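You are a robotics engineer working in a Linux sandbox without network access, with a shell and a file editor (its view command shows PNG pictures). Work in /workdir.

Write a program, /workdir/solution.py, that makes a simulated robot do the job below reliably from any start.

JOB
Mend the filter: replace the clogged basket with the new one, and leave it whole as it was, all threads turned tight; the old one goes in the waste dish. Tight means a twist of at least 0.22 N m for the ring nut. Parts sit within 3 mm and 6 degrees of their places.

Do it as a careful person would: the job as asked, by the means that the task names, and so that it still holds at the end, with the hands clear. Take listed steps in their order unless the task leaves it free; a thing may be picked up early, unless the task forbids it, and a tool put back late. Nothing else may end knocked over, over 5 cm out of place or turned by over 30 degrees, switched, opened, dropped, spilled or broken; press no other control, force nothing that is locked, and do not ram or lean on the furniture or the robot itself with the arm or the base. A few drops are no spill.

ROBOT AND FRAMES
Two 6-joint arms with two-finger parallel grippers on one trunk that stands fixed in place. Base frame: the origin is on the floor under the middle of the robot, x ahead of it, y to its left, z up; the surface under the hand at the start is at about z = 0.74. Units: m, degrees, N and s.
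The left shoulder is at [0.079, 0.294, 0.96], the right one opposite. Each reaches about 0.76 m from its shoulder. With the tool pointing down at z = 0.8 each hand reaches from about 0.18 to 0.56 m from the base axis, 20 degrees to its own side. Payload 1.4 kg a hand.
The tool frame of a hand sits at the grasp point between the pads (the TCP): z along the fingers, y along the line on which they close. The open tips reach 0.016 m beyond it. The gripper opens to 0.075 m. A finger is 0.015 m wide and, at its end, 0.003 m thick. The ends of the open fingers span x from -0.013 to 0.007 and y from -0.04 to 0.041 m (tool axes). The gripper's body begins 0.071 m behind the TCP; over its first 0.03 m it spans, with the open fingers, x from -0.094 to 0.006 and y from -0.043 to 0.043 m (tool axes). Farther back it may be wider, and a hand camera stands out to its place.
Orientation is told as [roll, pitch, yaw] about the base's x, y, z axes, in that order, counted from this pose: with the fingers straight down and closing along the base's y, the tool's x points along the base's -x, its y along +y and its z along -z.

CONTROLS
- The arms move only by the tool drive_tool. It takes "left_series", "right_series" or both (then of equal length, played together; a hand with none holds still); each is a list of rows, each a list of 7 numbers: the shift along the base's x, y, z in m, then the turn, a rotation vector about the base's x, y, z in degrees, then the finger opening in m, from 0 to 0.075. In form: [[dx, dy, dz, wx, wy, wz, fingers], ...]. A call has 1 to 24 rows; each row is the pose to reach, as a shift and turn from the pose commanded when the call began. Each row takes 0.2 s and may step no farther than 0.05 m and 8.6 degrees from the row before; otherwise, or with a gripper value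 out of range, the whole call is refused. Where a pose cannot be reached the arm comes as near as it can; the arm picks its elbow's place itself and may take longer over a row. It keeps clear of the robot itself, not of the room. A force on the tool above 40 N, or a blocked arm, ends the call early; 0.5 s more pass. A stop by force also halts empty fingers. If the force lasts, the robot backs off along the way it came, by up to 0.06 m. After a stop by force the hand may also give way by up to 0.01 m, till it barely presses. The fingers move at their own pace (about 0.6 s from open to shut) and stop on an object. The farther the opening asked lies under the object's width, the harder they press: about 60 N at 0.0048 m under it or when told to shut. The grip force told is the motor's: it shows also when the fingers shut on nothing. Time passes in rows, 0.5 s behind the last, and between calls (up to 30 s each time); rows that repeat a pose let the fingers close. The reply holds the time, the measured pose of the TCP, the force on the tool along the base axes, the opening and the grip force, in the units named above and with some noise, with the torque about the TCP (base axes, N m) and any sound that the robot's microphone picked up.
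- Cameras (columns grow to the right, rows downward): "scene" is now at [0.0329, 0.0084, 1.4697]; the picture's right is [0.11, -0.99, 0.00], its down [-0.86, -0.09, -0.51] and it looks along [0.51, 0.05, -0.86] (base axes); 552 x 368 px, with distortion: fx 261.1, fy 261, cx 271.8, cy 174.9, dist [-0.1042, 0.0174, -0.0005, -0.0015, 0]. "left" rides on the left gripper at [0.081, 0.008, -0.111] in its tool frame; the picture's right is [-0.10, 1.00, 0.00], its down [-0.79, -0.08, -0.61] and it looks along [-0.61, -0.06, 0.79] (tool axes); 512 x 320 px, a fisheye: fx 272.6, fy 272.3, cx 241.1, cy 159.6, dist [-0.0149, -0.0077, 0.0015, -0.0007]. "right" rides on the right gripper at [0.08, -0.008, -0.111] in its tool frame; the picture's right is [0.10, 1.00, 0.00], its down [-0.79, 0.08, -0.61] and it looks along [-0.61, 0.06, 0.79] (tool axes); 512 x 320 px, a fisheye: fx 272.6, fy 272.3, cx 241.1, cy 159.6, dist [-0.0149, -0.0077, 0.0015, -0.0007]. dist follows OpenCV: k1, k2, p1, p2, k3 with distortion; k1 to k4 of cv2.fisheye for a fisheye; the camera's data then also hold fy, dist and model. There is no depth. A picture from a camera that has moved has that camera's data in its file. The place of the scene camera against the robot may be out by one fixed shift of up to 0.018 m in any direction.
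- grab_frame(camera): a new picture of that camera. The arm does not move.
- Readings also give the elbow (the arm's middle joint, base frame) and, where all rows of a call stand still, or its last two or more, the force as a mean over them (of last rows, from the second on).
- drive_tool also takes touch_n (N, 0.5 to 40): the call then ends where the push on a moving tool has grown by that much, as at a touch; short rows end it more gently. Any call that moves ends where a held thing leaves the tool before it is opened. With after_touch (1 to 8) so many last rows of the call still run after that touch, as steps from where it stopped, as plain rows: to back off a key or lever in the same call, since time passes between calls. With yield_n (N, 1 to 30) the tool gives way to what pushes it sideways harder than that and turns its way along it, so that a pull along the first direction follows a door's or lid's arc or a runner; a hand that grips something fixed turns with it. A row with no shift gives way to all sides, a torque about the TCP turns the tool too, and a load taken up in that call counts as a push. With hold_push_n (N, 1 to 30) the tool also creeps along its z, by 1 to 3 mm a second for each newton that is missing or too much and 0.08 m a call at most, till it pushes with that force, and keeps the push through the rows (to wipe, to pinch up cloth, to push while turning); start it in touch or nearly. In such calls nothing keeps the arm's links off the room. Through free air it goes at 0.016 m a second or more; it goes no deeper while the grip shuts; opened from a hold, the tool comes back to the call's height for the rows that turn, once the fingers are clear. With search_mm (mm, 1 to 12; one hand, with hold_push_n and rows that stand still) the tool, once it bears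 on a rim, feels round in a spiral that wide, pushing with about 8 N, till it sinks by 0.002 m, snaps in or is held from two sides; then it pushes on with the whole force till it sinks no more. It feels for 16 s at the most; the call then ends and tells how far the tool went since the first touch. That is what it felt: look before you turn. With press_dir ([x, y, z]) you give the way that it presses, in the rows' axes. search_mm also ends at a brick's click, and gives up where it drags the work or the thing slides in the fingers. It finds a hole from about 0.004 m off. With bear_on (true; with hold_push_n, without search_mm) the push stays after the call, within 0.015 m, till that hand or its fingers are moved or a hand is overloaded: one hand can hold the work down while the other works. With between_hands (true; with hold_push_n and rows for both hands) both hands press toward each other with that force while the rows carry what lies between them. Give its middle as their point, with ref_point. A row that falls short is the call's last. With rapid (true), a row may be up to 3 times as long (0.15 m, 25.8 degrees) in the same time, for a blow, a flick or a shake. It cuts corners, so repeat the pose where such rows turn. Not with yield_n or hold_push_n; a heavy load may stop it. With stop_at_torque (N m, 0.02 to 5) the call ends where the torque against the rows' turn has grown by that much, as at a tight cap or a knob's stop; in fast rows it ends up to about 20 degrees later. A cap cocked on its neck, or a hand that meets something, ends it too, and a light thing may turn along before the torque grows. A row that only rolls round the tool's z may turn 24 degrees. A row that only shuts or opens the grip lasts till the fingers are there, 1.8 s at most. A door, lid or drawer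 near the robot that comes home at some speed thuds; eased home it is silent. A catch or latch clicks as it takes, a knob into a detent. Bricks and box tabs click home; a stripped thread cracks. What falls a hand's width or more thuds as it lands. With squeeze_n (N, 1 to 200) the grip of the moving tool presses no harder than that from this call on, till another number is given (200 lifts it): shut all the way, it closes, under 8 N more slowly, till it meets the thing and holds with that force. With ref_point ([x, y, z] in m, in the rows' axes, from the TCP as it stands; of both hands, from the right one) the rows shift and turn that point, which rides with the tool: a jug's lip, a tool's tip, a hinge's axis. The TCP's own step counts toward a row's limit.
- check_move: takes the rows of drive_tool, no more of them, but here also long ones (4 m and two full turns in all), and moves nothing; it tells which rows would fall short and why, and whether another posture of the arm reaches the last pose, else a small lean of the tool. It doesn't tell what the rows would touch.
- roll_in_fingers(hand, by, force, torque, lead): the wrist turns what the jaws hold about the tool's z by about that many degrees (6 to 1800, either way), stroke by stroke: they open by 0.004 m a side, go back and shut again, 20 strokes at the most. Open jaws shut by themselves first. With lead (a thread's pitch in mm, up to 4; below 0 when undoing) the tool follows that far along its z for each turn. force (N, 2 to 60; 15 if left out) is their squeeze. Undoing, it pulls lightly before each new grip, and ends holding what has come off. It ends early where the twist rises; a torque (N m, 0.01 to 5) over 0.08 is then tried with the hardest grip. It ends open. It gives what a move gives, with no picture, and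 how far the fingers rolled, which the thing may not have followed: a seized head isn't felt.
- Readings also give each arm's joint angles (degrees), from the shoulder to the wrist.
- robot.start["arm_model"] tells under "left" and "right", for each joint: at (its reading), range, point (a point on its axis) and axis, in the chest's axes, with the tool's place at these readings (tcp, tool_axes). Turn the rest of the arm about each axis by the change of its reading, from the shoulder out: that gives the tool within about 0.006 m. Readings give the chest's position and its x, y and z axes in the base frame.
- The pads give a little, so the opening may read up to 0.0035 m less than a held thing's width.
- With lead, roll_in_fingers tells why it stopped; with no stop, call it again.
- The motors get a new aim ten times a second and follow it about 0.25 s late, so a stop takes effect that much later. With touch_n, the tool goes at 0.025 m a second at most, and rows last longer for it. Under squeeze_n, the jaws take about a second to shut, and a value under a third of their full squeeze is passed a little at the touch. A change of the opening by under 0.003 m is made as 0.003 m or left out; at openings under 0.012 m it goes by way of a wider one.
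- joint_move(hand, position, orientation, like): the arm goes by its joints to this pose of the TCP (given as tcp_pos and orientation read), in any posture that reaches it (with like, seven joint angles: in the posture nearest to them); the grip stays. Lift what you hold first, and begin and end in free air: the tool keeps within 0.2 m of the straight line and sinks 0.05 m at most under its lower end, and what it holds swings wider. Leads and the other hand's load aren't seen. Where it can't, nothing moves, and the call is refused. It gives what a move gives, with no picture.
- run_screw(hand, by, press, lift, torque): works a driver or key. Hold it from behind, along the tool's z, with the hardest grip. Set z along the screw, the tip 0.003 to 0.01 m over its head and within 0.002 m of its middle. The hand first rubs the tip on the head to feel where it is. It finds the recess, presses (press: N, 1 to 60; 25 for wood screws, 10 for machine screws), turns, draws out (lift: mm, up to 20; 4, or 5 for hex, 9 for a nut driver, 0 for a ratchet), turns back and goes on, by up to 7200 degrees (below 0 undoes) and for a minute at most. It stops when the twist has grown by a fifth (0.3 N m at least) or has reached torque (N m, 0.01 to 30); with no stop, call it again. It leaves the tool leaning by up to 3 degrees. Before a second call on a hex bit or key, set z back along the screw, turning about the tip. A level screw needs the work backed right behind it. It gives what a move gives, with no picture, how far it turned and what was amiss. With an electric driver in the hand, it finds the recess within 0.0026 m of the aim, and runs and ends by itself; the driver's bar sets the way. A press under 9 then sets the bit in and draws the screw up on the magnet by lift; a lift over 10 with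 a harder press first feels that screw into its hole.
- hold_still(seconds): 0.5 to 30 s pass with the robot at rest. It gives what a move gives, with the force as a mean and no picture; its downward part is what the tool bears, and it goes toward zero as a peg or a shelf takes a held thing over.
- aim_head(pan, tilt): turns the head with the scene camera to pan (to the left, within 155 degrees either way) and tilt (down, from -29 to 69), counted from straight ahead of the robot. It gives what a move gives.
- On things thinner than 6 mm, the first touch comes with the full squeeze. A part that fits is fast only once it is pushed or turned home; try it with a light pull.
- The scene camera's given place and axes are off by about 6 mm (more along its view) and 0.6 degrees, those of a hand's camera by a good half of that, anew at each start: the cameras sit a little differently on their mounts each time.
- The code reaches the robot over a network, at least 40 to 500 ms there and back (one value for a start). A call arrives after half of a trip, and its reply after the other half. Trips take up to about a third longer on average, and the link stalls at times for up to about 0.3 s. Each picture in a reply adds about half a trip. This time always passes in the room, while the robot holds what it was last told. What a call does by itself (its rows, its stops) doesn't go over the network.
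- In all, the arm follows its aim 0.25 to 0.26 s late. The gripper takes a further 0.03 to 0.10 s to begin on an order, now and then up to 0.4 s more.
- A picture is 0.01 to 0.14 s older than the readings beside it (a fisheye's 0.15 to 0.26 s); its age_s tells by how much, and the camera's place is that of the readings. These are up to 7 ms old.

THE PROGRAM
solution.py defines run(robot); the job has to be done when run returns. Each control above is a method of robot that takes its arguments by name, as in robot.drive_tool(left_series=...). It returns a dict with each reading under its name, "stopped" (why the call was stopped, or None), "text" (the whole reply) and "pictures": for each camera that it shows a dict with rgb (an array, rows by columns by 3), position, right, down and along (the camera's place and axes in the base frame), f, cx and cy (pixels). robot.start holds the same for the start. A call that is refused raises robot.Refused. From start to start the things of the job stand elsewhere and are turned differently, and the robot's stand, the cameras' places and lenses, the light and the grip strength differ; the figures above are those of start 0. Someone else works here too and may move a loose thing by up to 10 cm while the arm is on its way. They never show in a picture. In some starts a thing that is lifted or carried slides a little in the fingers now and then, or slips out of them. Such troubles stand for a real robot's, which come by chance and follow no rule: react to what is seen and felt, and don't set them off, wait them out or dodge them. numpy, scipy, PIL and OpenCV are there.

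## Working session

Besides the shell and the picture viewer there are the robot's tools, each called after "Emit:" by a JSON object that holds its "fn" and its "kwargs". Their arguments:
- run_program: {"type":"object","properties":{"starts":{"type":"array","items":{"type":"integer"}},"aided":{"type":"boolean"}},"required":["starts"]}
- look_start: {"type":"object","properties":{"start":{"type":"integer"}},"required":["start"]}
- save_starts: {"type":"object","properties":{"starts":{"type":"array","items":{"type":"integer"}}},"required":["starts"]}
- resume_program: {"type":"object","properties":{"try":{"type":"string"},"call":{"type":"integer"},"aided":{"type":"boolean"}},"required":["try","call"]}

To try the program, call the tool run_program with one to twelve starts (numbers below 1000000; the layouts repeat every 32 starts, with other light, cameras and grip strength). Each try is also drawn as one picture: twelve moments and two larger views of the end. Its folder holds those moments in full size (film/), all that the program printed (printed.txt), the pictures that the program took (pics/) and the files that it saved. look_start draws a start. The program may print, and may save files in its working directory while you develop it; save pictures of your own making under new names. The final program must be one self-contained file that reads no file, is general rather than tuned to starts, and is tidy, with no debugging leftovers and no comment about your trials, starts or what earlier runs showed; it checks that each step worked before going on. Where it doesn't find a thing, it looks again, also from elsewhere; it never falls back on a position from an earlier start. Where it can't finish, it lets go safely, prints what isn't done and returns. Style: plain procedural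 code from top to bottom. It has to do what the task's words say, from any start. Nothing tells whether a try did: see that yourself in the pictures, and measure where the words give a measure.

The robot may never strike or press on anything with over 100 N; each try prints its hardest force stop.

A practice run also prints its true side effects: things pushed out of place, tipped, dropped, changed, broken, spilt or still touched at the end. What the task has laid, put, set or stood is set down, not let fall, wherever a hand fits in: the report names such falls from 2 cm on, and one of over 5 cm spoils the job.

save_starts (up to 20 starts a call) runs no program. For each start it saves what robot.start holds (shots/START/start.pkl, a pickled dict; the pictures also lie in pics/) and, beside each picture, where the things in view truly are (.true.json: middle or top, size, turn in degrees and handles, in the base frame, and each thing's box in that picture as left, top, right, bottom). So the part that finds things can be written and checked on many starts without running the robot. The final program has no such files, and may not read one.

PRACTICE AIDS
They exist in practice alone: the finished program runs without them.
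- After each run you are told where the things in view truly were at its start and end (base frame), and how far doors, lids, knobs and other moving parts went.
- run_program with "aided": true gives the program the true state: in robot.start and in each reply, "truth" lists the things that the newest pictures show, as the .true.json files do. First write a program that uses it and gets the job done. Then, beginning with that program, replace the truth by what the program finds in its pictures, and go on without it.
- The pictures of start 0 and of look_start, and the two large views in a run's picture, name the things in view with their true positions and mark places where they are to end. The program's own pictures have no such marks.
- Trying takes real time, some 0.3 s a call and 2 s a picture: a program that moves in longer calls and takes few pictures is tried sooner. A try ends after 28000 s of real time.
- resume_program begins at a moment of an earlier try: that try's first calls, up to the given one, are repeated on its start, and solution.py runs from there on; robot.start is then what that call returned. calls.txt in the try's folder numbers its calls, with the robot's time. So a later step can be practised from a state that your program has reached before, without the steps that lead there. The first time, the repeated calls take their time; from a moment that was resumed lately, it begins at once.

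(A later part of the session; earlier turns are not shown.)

```bash
cd /workdir && ./fin 1 && cp final.py tmp/final_v3.py && python3 -m py_compile solution.py && grep -nE "log\(|Spy|truth|pickle|open\(|tr\(|state\(|trace\(" solution.py; grep -n "print(" solution.py
```

```text
unused globals {'run'}
project shadows {'y', 'x'}
block_gripper shadows {'y', 'x'}
hidden_by shadows {'y', 'x'}
doubt shadows {'y', 'x'}
finger_edges shadows {'y'}
around shadows {'y', 'x'}
unit_pose shadows {'y', 'x'}
1727 lines; long: []
494:    return cv2.GaussianBlur(np.log(colours.astype(np.float32) + 8), (0, 0), 1)
1594:            reason = str(trouble)
1595:            print('Trying again: %s.' % reason)
1695:            print('While letting go: %s.' % trouble)
1700:        print('The %s hand could not be taken away.' % hand['side'])
1722:        print('The filter is mended.')
1724:        print('Stopped: %s. Still to do: %s.' % (trouble, ', '.join(to_do)))
```

Emit:
{"fn": "run_program", "kwargs": {"starts": [230,231,232,233,234,235,236,237,238,239,240,241]}}

```text
start 230: the program ran to its end; ended at 670 s after 482 calls; force stops 0; side effects: none; picture: runs/038_start230/film.png
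truly, at the start (base frame, m): suction filter unit middle [0.486, 0.116, 0.783], turned -111.0 degrees; new basket middle [0.54, 0.403, 0.791], turned -133.0 degrees; coarse strainer middle [0.486, 0.116, 0.822], turned -111.0 degrees; splash cone middle [0.486, 0.116, 0.853], turned -111.0 degrees; filter dome middle [0.486, 0.116, 0.848], turned -111.0 degrees; ring nut middle [0.486, 0.116, 0.816], turned -111.0 degrees; waste dish top [0.465, -0.104, 0.746], turned -88.0 degrees; waste dish middle [0.465, -0.104, 0.753], turned -88.0 degrees; blue spares tray middle [0.526, 0.4, 0.745], turned -88.0 degrees
truly, at the end (base frame, m): suction filter unit middle [0.485, 0.116, 0.783], turned -111.0 degrees; new basket middle [0.486, 0.116, 0.821], turned -166.0 degrees; coarse strainer middle [0.486, 0.116, 0.822], turned -112.0 degrees; splash cone middle [0.485, 0.116, 0.853], turned -111.0 degrees; filter dome middle [0.485, 0.116, 0.848], turned -111.0 degrees; ring nut middle [0.485, 0.116, 0.816], turned -135.0 degrees; clogged basket middle [0.464, -0.107, 0.791], turned -133.0 degrees; waste dish top [0.465, -0.104, 0.746], turned -88.0 degrees; blue spares tray middle [0.526, 0.4, 0.745], turned -88.0 degrees
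The filter is mended.

start 231: the program ran to its end; ended at 682 s after 479 calls; force stops 0; side effects: none; picture: runs/038_start231/film.png
truly, at the start (base frame, m): suction filter unit middle [0.54, 0.166, 0.783], turned -119.0 degrees; new basket middle [0.46, 0.346, 0.791], turned -56.0 degrees; coarse strainer middle [0.54, 0.166, 0.822], turned -119.0 degrees; splash cone middle [0.54, 0.166, 0.853], turned -119.0 degrees; filter dome middle [0.54, 0.166, 0.848], turned -119.0 degrees; ring nut middle [0.54, 0.166, 0.816], turned -119.0 degrees; waste dish top [0.474, -0.07, 0.746], turned -115.0 degrees; waste dish middle [0.474, -0.07, 0.753], turned -115.0 degrees; blue spares tray middle [0.476, 0.378, 0.745], turned -100.0 degrees
truly, at the end (base frame, m): suction filter unit middle [0.54, 0.166, 0.783], turned -119.0 degrees; new basket middle [0.54, 0.166, 0.821], turned -79.0 degrees; coarse strainer middle [0.54, 0.166, 0.822], turned -121.0 degrees; splash cone middle [0.54, 0.166, 0.853], turned -121.0 degrees; filter dome middle [0.54, 0.166, 0.848], turned -119.0 degrees; ring nut middle [0.54, 0.166, 0.816], turned -144.0 degrees; clogged basket middle [0.475, -0.07, 0.791], turned -145.0 degrees; waste dish top [0.474, -0.07, 0.746], turned -115.0 degrees; blue spares tray middle [0.476, 0.378, 0.745], turned -100.0 degrees
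The filter is mended.

start 232: the program ran to its end; ended at 972 s after 563 calls; force stops 0; side effects: none; picture: runs/038_start232/film.png
truly, at the start (base frame, m): suction filter unit middle [0.511, 0.084, 0.783], turned -87.0 degrees; new basket middle [0.495, 0.34, 0.791], turned 102.0 degrees; coarse strainer middle [0.511, 0.084, 0.822], turned -87.0 degrees; splash cone middle [0.511, 0.084, 0.853], turned -87.0 degrees; filter dome middle [0.511, 0.084, 0.848], turned -87.0 degrees; ring nut middle [0.511, 0.084, 0.816], turned -87.0 degrees; waste dish top [0.569, -0.089, 0.746], turned -96.0 degrees; blue spares tray middle [0.478, 0.371, 0.745], turned -75.0 degrees; waste dish middle [0.569, -0.089, 0.753], turned -96.0 degrees
truly, at the end (base frame, m): suction filter unit middle [0.511, 0.084, 0.783], turned -87.0 degrees; new basket middle [0.511, 0.084, 0.821], turned 72.0 degrees; coarse strainer middle [0.511, 0.084, 0.822], turned -93.0 degrees; splash cone middle [0.51, 0.084, 0.853], turned -94.0 degrees; filter dome middle [0.51, 0.084, 0.848], turned -86.0 degrees; ring nut middle [0.511, 0.084, 0.816], turned -111.0 degrees; clogged basket middle [0.571, -0.09, 0.791], turned -122.0 degrees; waste dish top [0.569, -0.089, 0.746], turned -96.0 degrees; blue spares tray middle [0.478, 0.371, 0.745], turned -75.0 degrees
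Trying again: the splash cone is not where it was.
The filter is mended.

start 233: the program ran to its end; ended at 806 s after 582 calls; force stops 0; side effects: none; picture: runs/038_start233/film.png
truly, at the start (base frame, m): suction filter unit middle [0.509, 0.018, 0.783], turned -109.0 degrees; new basket middle [0.377, 0.306, 0.791], turned 27.0 degrees; coarse strainer middle [0.509, 0.018, 0.822], turned -109.0 degrees; splash cone middle [0.509, 0.018, 0.853], turned -109.0 degrees; filter dome middle [0.509, 0.018, 0.848], turned -109.0 degrees; ring nut middle [0.509, 0.018, 0.816], turned -109.0 degrees; waste dish top [0.368, -0.201, 0.746], turned -97.0 degrees; waste dish middle [0.368, -0.201, 0.753], turned -97.0 degrees; blue spares tray middle [0.394, 0.277, 0.745], turned -81.0 degrees
truly, at the end (base frame, m): suction filter unit middle [0.509, 0.018, 0.783], turned -109.0 degrees; new basket middle [0.509, 0.018, 0.821], turned -5.0 degrees; coarse strainer middle [0.509, 0.018, 0.822], turned -103.0 degrees; splash cone middle [0.508, 0.018, 0.853], turned -99.0 degrees; filter dome middle [0.509, 0.018, 0.848], turned -108.0 degrees; ring nut middle [0.509, 0.018, 0.816], turned -137.0 degrees; clogged basket middle [0.37, -0.204, 0.791], turned -152.0 degrees; waste dish top [0.368, -0.201, 0.746], turned -97.0 degrees; blue spares tray middle [0.394, 0.277, 0.745], turned -81.0 degrees; waste dish middle [0.368, -0.201, 0.753], turned -97.0 degrees
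The filter is mended.

start 234: the program ran to its end; ended at 871 s after 564 calls; force stops 0; side effects: none; picture: runs/038_start234/film.png
truly, at the start (base frame, m): suction filter unit middle [0.444, 0.169, 0.783], turned -81.0 degrees; new basket middle [0.494, 0.307, 0.791], turned -44.0 degrees; coarse strainer middle [0.444, 0.169, 0.822], turned -81.0 degrees; splash cone middle [0.444, 0.169, 0.853], turned -81.0 degrees; filter dome middle [0.444, 0.169, 0.848], turned -81.0 degrees; ring nut middle [0.444, 0.169, 0.816], turned -81.0 degrees; waste dish top [0.553, -0.174, 0.746], turned -101.0 degrees; waste dish middle [0.553, -0.174, 0.753], turned -101.0 degrees; blue spares tray middle [0.503, 0.346, 0.745], turned -70.0 degrees
truly, at the end (base frame, m): suction filter unit middle [0.443, 0.17, 0.783], turned -81.0 degrees; new basket middle [0.444, 0.17, 0.821], turned -63.0 degrees; coarse strainer middle [0.444, 0.17, 0.822], turned -84.0 degrees; splash cone middle [0.445, 0.17, 0.853], turned -85.0 degrees; filter dome middle [0.444, 0.169, 0.848], turned -80.0 degrees; ring nut middle [0.443, 0.17, 0.816], turned -104.0 degrees; clogged basket middle [0.554, -0.177, 0.791], turned -113.0 degrees; waste dish top [0.553, -0.174, 0.746], turned -101.0 degrees; blue spares tray middle [0.503, 0.346, 0.745], turned -70.0 degrees
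Trying again: the new basket does not sit right.
The filter is mended.

start 235: the program ran to its end; ended at 665 s after 489 calls; force stops 0; side effects: none; picture: runs/038_start235/film.png
truly, at the start (base frame, m): suction filter unit middle [0.535, 0.248, 0.783], turned -132.0 degrees; new basket middle [0.473, 0.417, 0.791], turned 56.0 degrees; coarse strainer middle [0.535, 0.248, 0.822], turned -132.0 degrees; splash cone middle [0.535, 0.248, 0.853], turned -132.0 degrees; filter dome middle [0.535, 0.248, 0.848], turned -132.0 degrees; ring nut middle [0.535, 0.248, 0.816], turned -132.0 degrees; waste dish top [0.469, -0.021, 0.746], turned -59.0 degrees; blue spares tray middle [0.449, 0.443, 0.745], turned -62.0 degrees; waste dish middle [0.469, -0.021, 0.753], turned -59.0 degrees
truly, at the end (base frame, m): suction filter unit middle [0.535, 0.249, 0.783], turned -132.0 degrees; new basket middle [0.535, 0.248, 0.821], turned 35.0 degrees; coarse strainer middle [0.535, 0.248, 0.822], turned -129.0 degrees; splash cone middle [0.535, 0.248, 0.853], turned -131.0 degrees; filter dome middle [0.535, 0.249, 0.848], turned -132.0 degrees; ring nut middle [0.535, 0.249, 0.816], turned -160.0 degrees; clogged basket middle [0.467, -0.024, 0.791], turned -165.0 degrees; waste dish top [0.469, -0.021, 0.746], turned -59.0 degrees; blue spares tray middle [0.449, 0.443, 0.745], turned -62.0 degrees
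The filter is mended.

start 236: the program ran to its end; ended at 845 s after 566 calls; force stops 0; side effects: none; picture: runs/038_start236/film.png
truly, at the start (base frame, m): suction filter unit middle [0.506, 0.069, 0.783], turned -139.0 degrees; new basket middle [0.608, 0.353, 0.791], turned -32.0 degrees; coarse strainer middle [0.506, 0.069, 0.822], turned -139.0 degrees; splash cone middle [0.506, 0.069, 0.853], turned -139.0 degrees; filter dome middle [0.506, 0.069, 0.848], turned -139.0 degrees; ring nut middle [0.506, 0.069, 0.816], turned -139.0 degrees; waste dish top [0.617, -0.145, 0.746], turned -69.0 degrees; waste dish middle [0.617, -0.145, 0.753], turned -69.0 degrees; blue spares tray middle [0.619, 0.32, 0.745], turned -66.0 degrees
truly, at the end (base frame, m): suction filter unit middle [0.506, 0.069, 0.783], turned -139.0 degrees; new basket middle [0.506, 0.069, 0.821], turned -65.0 degrees; coarse strainer middle [0.506, 0.069, 0.822], turned -140.0 degrees; splash cone middle [0.506, 0.069, 0.853], turned -139.0 degrees; filter dome middle [0.506, 0.07, 0.848], turned -139.0 degrees; ring nut middle [0.506, 0.069, 0.816], turned -160.0 degrees; clogged basket middle [0.608, -0.147, 0.791], turned -168.0 degrees; waste dish top [0.617, -0.145, 0.746], turned -69.0 degrees
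The filter is mended.

start 237: the program ran to its end; ended at 774 s after 544 calls; force stops 0; side effects: none; picture: runs/038_start237/film.png
truly, at the start (base frame, m): suction filter unit middle [0.496, 0.03, 0.783], turned -116.0 degrees; new basket middle [0.434, 0.26, 0.791], turned -78.0 degrees; coarse strainer middle [0.496, 0.03, 0.822], turned -116.0 degrees; splash cone middle [0.496, 0.03, 0.853], turned -116.0 degrees; filter dome middle [0.496, 0.03, 0.848], turned -116.0 degrees; ring nut middle [0.496, 0.03, 0.816], turned -116.0 degrees; waste dish top [0.419, -0.261, 0.746], turned -124.0 degrees; blue spares tray middle [0.425, 0.242, 0.745], turned -73.0 degrees; waste dish middle [0.419, -0.261, 0.753], turned -124.0 degrees; suction filter leaflet middle [0.75, 0.039, 0.873], turned -77.0 degrees
truly, at the end (base frame, m): suction filter unit middle [0.496, 0.03, 0.783], turned -116.0 degrees; new basket middle [0.496, 0.03, 0.821], turned -104.0 degrees; coarse strainer middle [0.496, 0.03, 0.822], turned -123.0 degrees; splash cone middle [0.496, 0.03, 0.853], turned -116.0 degrees; seal ring middle [0.496, 0.03, 0.817], turned -117.0 degrees; filter dome middle [0.496, 0.03, 0.848], turned -117.0 degrees; ring nut middle [0.496, 0.03, 0.816], turned -141.0 degrees; clogged basket middle [0.417, -0.265, 0.791], turned -168.0 degrees; waste dish top [0.419, -0.261, 0.746], turned -124.0 degrees; waste dish middle [0.419, -0.261, 0.753], turned -124.0 degrees; blue spares tray middle [0.425, 0.242, 0.745], turned -73.0 degrees
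Trying again: the strainer is not where it was.
The filter is mended.

start 238: the program ran to its end; ended at 740 s after 522 calls; force stops 0; side effects: none; picture: runs/038_start238/film.png
truly, at the start (base frame, m): suction filter unit middle [0.506, 0.029, 0.783], turned -140.0 degrees; new basket middle [0.487, 0.263, 0.791], turned 51.0 degrees; coarse strainer middle [0.506, 0.029, 0.822], turned -140.0 degrees; splash cone middle [0.506, 0.029, 0.853], turned -140.0 degrees; filter dome middle [0.506, 0.029, 0.848], turned -140.0 degrees; ring nut middle [0.506, 0.029, 0.816], turned -140.0 degrees; waste dish top [0.512, -0.199, 0.746], turned -89.0 degrees; blue spares tray middle [0.484, 0.297, 0.745], turned -62.0 degrees; waste dish middle [0.512, -0.199, 0.753], turned -89.0 degrees
truly, at the end (base frame, m): suction filter unit middle [0.506, 0.029, 0.783], turned -140.0 degrees; new basket middle [0.506, 0.029, 0.821], turned 21.0 degrees; coarse strainer middle [0.506, 0.029, 0.822], turned -142.0 degrees; splash cone middle [0.506, 0.029, 0.853], turned -139.0 degrees; filter dome middle [0.505, 0.029, 0.848], turned -141.0 degrees; ring nut middle [0.506, 0.029, 0.816], turned -166.0 degrees; clogged basket middle [0.513, -0.202, 0.791], turned -177.0 degrees; waste dish top [0.512, -0.199, 0.746], turned -89.0 degrees; blue spares tray middle [0.484, 0.297, 0.745], turned -62.0 degrees; waste dish middle [0.512, -0.199, 0.753], turned -89.0 degrees
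The filter is mended.

start 239: the program ran to its end; ended at 794 s after 542 calls; force stops 0; side effects: none; picture: runs/038_start239/film.png
truly, at the start (base frame, m): suction filter unit middle [0.494, 0.152, 0.783], turned -96.0 degrees; new basket middle [0.477, 0.361, 0.791], turned -50.0 degrees; coarse strainer middle [0.494, 0.152, 0.822], turned -96.0 degrees; splash cone middle [0.494, 0.152, 0.853], turned -97.0 degrees; filter dome middle [0.494, 0.152, 0.848], turned -96.0 degrees; ring nut middle [0.494, 0.152, 0.816], turned -96.0 degrees; waste dish top [0.495, -0.125, 0.746], turned -85.0 degrees; blue spares tray middle [0.465, 0.372, 0.745], turned -117.0 degrees; waste dish middle [0.495, -0.125, 0.753], turned -85.0 degrees
truly, at the end (base frame, m): suction filter unit middle [0.494, 0.152, 0.783], turned -96.0 degrees; new basket middle [0.494, 0.152, 0.821], turned -76.0 degrees; coarse strainer middle [0.494, 0.152, 0.822], turned -95.0 degrees; splash cone middle [0.494, 0.151, 0.853], turned -94.0 degrees; seal ring middle [0.494, 0.152, 0.817], turned -93.0 degrees; filter dome middle [0.494, 0.152, 0.848], turned -93.0 degrees; ring nut middle [0.494, 0.152, 0.816], turned -119.0 degrees; clogged basket middle [0.481, -0.141, 0.791], turned -120.0 degrees; waste dish top [0.495, -0.125, 0.746], turned -85.0 degrees; blue spares tray middle [0.465, 0.372, 0.745], turned -117.0 degrees
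The filter is mended.

start 240: the program ran to its end; ended at 1017 s after 596 calls; force stops 0; side effects: none; picture: runs/038_start240/film.png
truly, at the start (base frame, m): suction filter unit middle [0.522, 0.068, 0.783], turned -86.0 degrees; new basket middle [0.52, 0.306, 0.791], turned 52.0 degrees; coarse strainer middle [0.522, 0.068, 0.822], turned -86.0 degrees; splash cone middle [0.522, 0.068, 0.853], turned -86.0 degrees; filter dome middle [0.522, 0.068, 0.848], turned -86.0 degrees; ring nut middle [0.522, 0.068, 0.816], turned -86.0 degrees; waste dish top [0.562, -0.195, 0.746], turned -101.0 degrees; blue spares tray middle [0.542, 0.288, 0.745], turned -107.0 degrees; waste dish middle [0.562, -0.195, 0.753], turned -101.0 degrees
truly, at the end (base frame, m): suction filter unit middle [0.522, 0.068, 0.783], turned -86.0 degrees; new basket middle [0.522, 0.068, 0.821], turned 24.0 degrees; coarse strainer middle [0.522, 0.068, 0.822], turned -91.0 degrees; splash cone middle [0.522, 0.068, 0.853], turned -94.0 degrees; filter dome middle [0.521, 0.068, 0.848], turned -81.0 degrees; ring nut middle [0.522, 0.068, 0.816], turned -104.0 degrees; clogged basket middle [0.566, -0.197, 0.791], turned -130.0 degrees; waste dish top [0.562, -0.195, 0.746], turned -101.0 degrees; blue spares tray middle [0.542, 0.289, 0.745], turned -107.0 degrees
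Trying again: the new basket does not sit right.
The filter is mended.

start 241: the program ran to its end; ended at 873 s after 544 calls; force stops 0; side effects: none; picture: runs/038_start241/film.png
truly, at the start (base frame, m): suction filter unit middle [0.49, 0.101, 0.783], turned -122.0 degrees; new basket middle [0.548, 0.375, 0.791], turned -5.0 degrees; coarse strainer middle [0.49, 0.101, 0.822], turned -122.0 degrees; splash cone middle [0.49, 0.101, 0.853], turned -122.0 degrees; filter dome middle [0.49, 0.101, 0.848], turned -122.0 degrees; ring nut middle [0.49, 0.101, 0.816], turned -122.0 degrees; waste dish top [0.55, -0.13, 0.746], turned -67.0 degrees; waste dish middle [0.55, -0.13, 0.753], turned -67.0 degrees; blue spares tray middle [0.555, 0.396, 0.745], turned -122.0 degrees
truly, at the end (base frame, m): suction filter unit middle [0.49, 0.101, 0.783], turned -123.0 degrees; new basket middle [0.49, 0.101, 0.821], turned -39.0 degrees; coarse strainer middle [0.49, 0.102, 0.822], turned -124.0 degrees; splash cone middle [0.49, 0.101, 0.853], turned -126.0 degrees; filter dome middle [0.49, 0.101, 0.848], turned -121.0 degrees; ring nut middle [0.49, 0.101, 0.816], turned -148.0 degrees; clogged basket middle [0.548, -0.134, 0.791], turned -162.0 degrees; waste dish top [0.55, -0.13, 0.746], turned -67.0 degrees; blue spares tray middle [0.555, 0.396, 0.745], turned -122.0 degrees
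The filter is mended.
```

View /workdir/runs/038_start240/film.png

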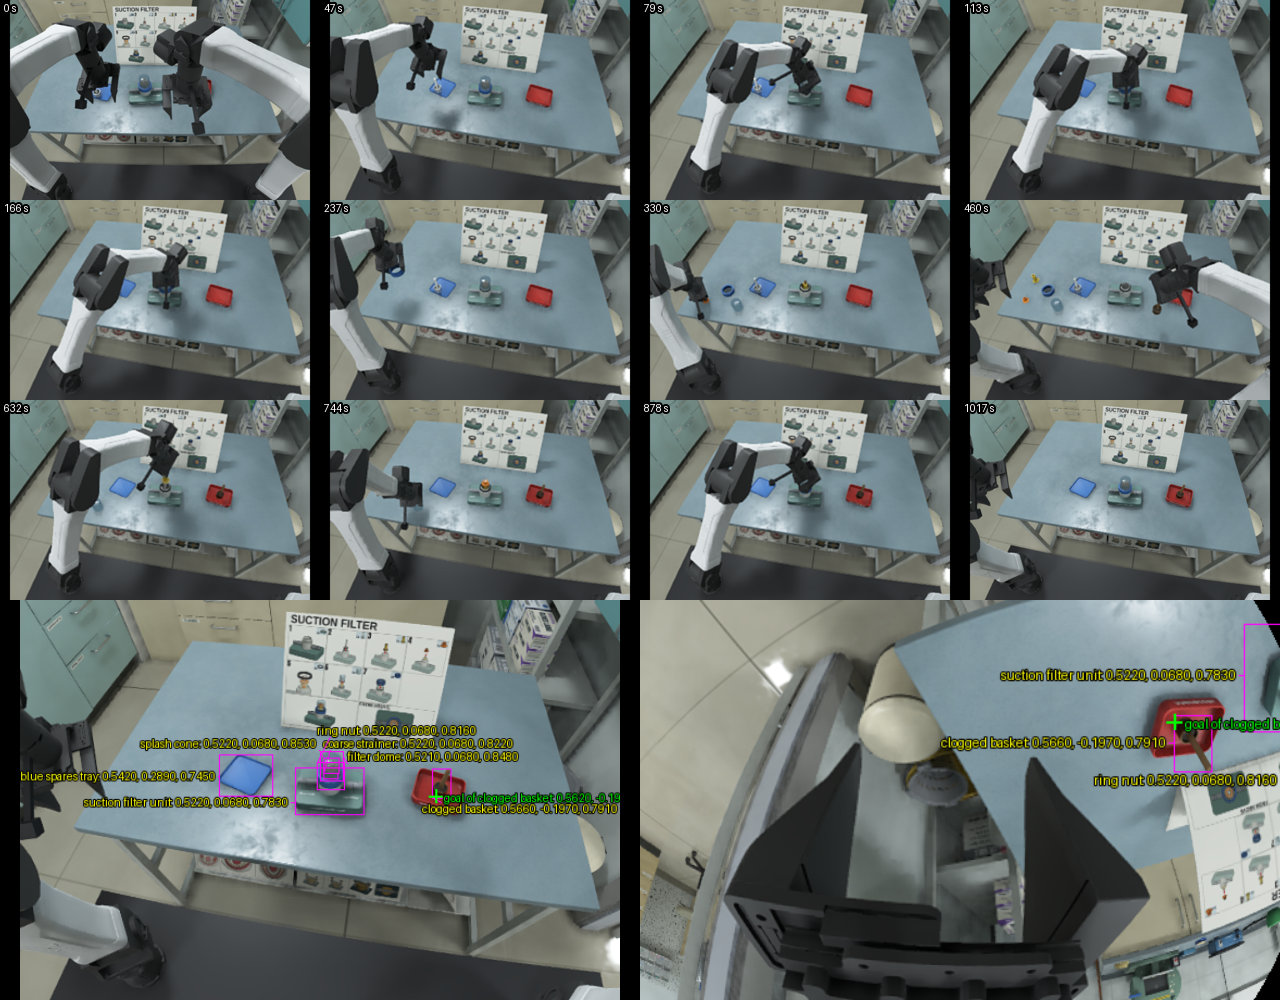

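```bash
cd /workdir && ls runs/038_start240/pics | grep png | wc -l && ls runs/038_start240/pics | grep png | tr '\n' ' ' | cut -c1-2500; cat mont.py; cat runs/038_start240/pics/$(ls runs/038_start240/pics | grep json | sed -n 40p) | cut -c1-500
```

```text
118
000_left.png 000_right.png 000_scene.png 001_left.png 002_right.png 007_scene.png 009_left.png 012_left.png 014_left.png 017_left.png 019_left.png 022_left.png 026_left.png 029_left.png 031_left.png 038_left.png 044_left.png 050_left.png 054_left.png 058_left.png 062_left.png 070_left.png 075_left.png 087_left.png 093_left.png 100_left.png 106_left.png 109_left.png 117_left.png 121_left.png 129_left.png 132_left.png 137_left.png 146_left.png 149_left.png 151_left.png 162_left.png 167_left.png 177_left.png 181_left.png 183_left.png 190_left.png 194_left.png 202_left.png 205_left.png 207_left.png 215_left.png 219_left.png 227_left.png 230_left.png 232_left.png 245_left.png 251_left.png 259_left.png 264_right.png 266_right.png 268_right.png 272_right.png 274_right.png 283_right.png 287_right.png 295_right.png 302_left.png 304_left.png 316_left.png 318_left.png 320_left.png 340_left.png 343_left.png 351_left.png 353_left.png 355_left.png 381_left.png 387_left.png 389_left.png 396_left.png 398_left.png 400_left.png 410_left.png 413_left.png 417_left.png 420_left.png 431_left.png 450_left.png 455_left.png 457_left.png 464_left.png 466_left.png 468_left.png 485_left.png 490_left.png 492_left.png 499_left.png 501_left.png 503_left.png 516_left.png 530_left.png 535_left.png 537_left.png 545_left.png 547_left.png 549_left.png 559_left.png 575_left.png 577_left.png 581_left.png 584_left.png 588_left.png 591_left.png 594_left.png 598_left.png 601_left.png 605_left.png 610_left.png 615_left.png 621_left.png 626_left.png 636_left.png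 
import sys,cv2,numpy as np
def mont(files,out,cols=2,scale=1.5,rot=True,crop=None,label=True):
    ims=[]
    for f in files:
        im=cv2.imread(f) if isinstance(f,str) else f
        if crop: im=im[crop[1]:crop[3],crop[0]:crop[2]]
        if rot and (not isinstance(f,str) or 'scene' not in f): im=im[::-1,::-1]
        im=cv2.resize(im,None,fx=scale,fy=scale,interpolation=cv2.INTER_CUBIC)
        if label and isinstance(f,str): cv2.putText(im,f.split('/')[-1][:-4],(3,14),0,0.5,(0,255,255),1)
        ims.append(im)
    H=max(i.shape[0] for i in ims);W=max(i.shape[1] for i in ims)
    ims=[cv2.copyMakeBorder(i,0,H-i.shape[0],0,W-i.shape[1],0) for i in ims]
    while len(ims)%cols: ims.append(np.zeros_like(ims[0]))
    cv2.imwrite(out,np.vstack([np.hstack(ims[i:i+cols]) for i in range(0,len(ims),cols)]))
if __name__=='__main__':
    mont(sys.argv[4:],sys.argv[1],int(sys.argv[2]),float(sys.argv[3]))
def plot(series,W=1100,H=230,cols=None):
    "series: list of (y array, colour, dotted)"
    im=np.full((H,W,3),255,np.uint8)
    lo=min(np.nanmin(s[0]) for s in series); hi=max(np.nanmax(s[0]) for s in series)+1e-9
    n=max(len(s[0]) for s in series)
    st=10**np.floor(np.log10((hi-lo)/2)); st*=2 if (hi-lo)/st>10 else 1
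    for v in np.arange(np.ceil(lo/st)*st,hi,st):
        y=int(H-10-(v-lo)/(hi-lo)*(H-20)); cv2.line(im,(40,y),(W,y),(225,225,225),1); cv2.putText(im,'%.3g'%round(v,6),(0,y+4),0,0.4,(0,0,0),1)
    for y,c,dot in series:
        P=np.c_[45+np.arange(len(y))*(W-50)/max(n-1,1),H-10-(np.array(y)-lo)/(hi-lo)*(H-20)].astype(np.int32)
        if dot:
            for p in P: cv2.circle(im,tuple(int(v) for v in p),1,c,-1)
        else: cv2.polylines(im,[P],False,c,1,cv2.LINE_AA)
    return im
COL=[(0,0,220),(0,160,0),(220,0,0),(0,170,220),(200,0,200),(0,0,0),(160,160,0)]
{"position": [0.3923, 0.1426, 0.9729], "right": [0.5281, 0.8465, 0.0668], "down": [0.3202, -0.2714, 0.9077], "along": [0.7865, -0.458, -0.4144], "f": 272.6, "cx": 241.1, "cy": 159.6, "fy": 272.3, "dist": [-0.0149, -0.0077, 0.0015, -0.0007], "model": "fisheye", "age_s": 0.241}
```

```bash
cd /workdir && cmp solution.py final.py && cmp solution.py tmp/final_v3.py && echo same && wc -l solution.py && python3 -m py_compile solution.py && echo compiles && grep -nE "open\(|imwrite|imread|pickle|truth|np\.load|np\.save|DEBUG|TODO" solution.py; echo ---; grep -nE "^import|^from" solution.py; echo ---; grep -niE "#.*(start [0-9]|trial|earlier run|try [0-9])" solution.py; echo ---; ls runs | tail -14; for d in runs/038_*; do echo "== $d"; cat $d/printed.txt | tail -8; done
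```

```text
same
1726 solution.py
compiles
---
2:import cv2
3:import numpy as np
4:from scipy.ndimage import gaussian_filter1d, maximum_filter
5:from scipy.spatial.transform import Rotation
---
---
037_start228
037_start229
038_start230
038_start231
038_start232
038_start233
038_start234
038_start235
038_start236
038_start237
038_start238
038_start239
038_start240
038_start241
== runs/038_start230
The filter is mended.
== runs/038_start231
The filter is mended.
== runs/038_start232
Trying again: the splash cone is not where it was.
The filter is mended.
== runs/038_start233
The filter is mended.
== runs/038_start234
Trying again: the new basket does not sit right.
The filter is mended.
== runs/038_start235
The filter is mended.
== runs/038_start236
The filter is mended.
== runs/038_start237
Trying again: the strainer is not where it was.
The filter is mended.
== runs/038_start238
The filter is mended.
== runs/038_start239
The filter is mended.
== runs/038_start240
Trying again: the new basket does not sit right.
The filter is mended.
== runs/038_start241
The filter is mended.
```

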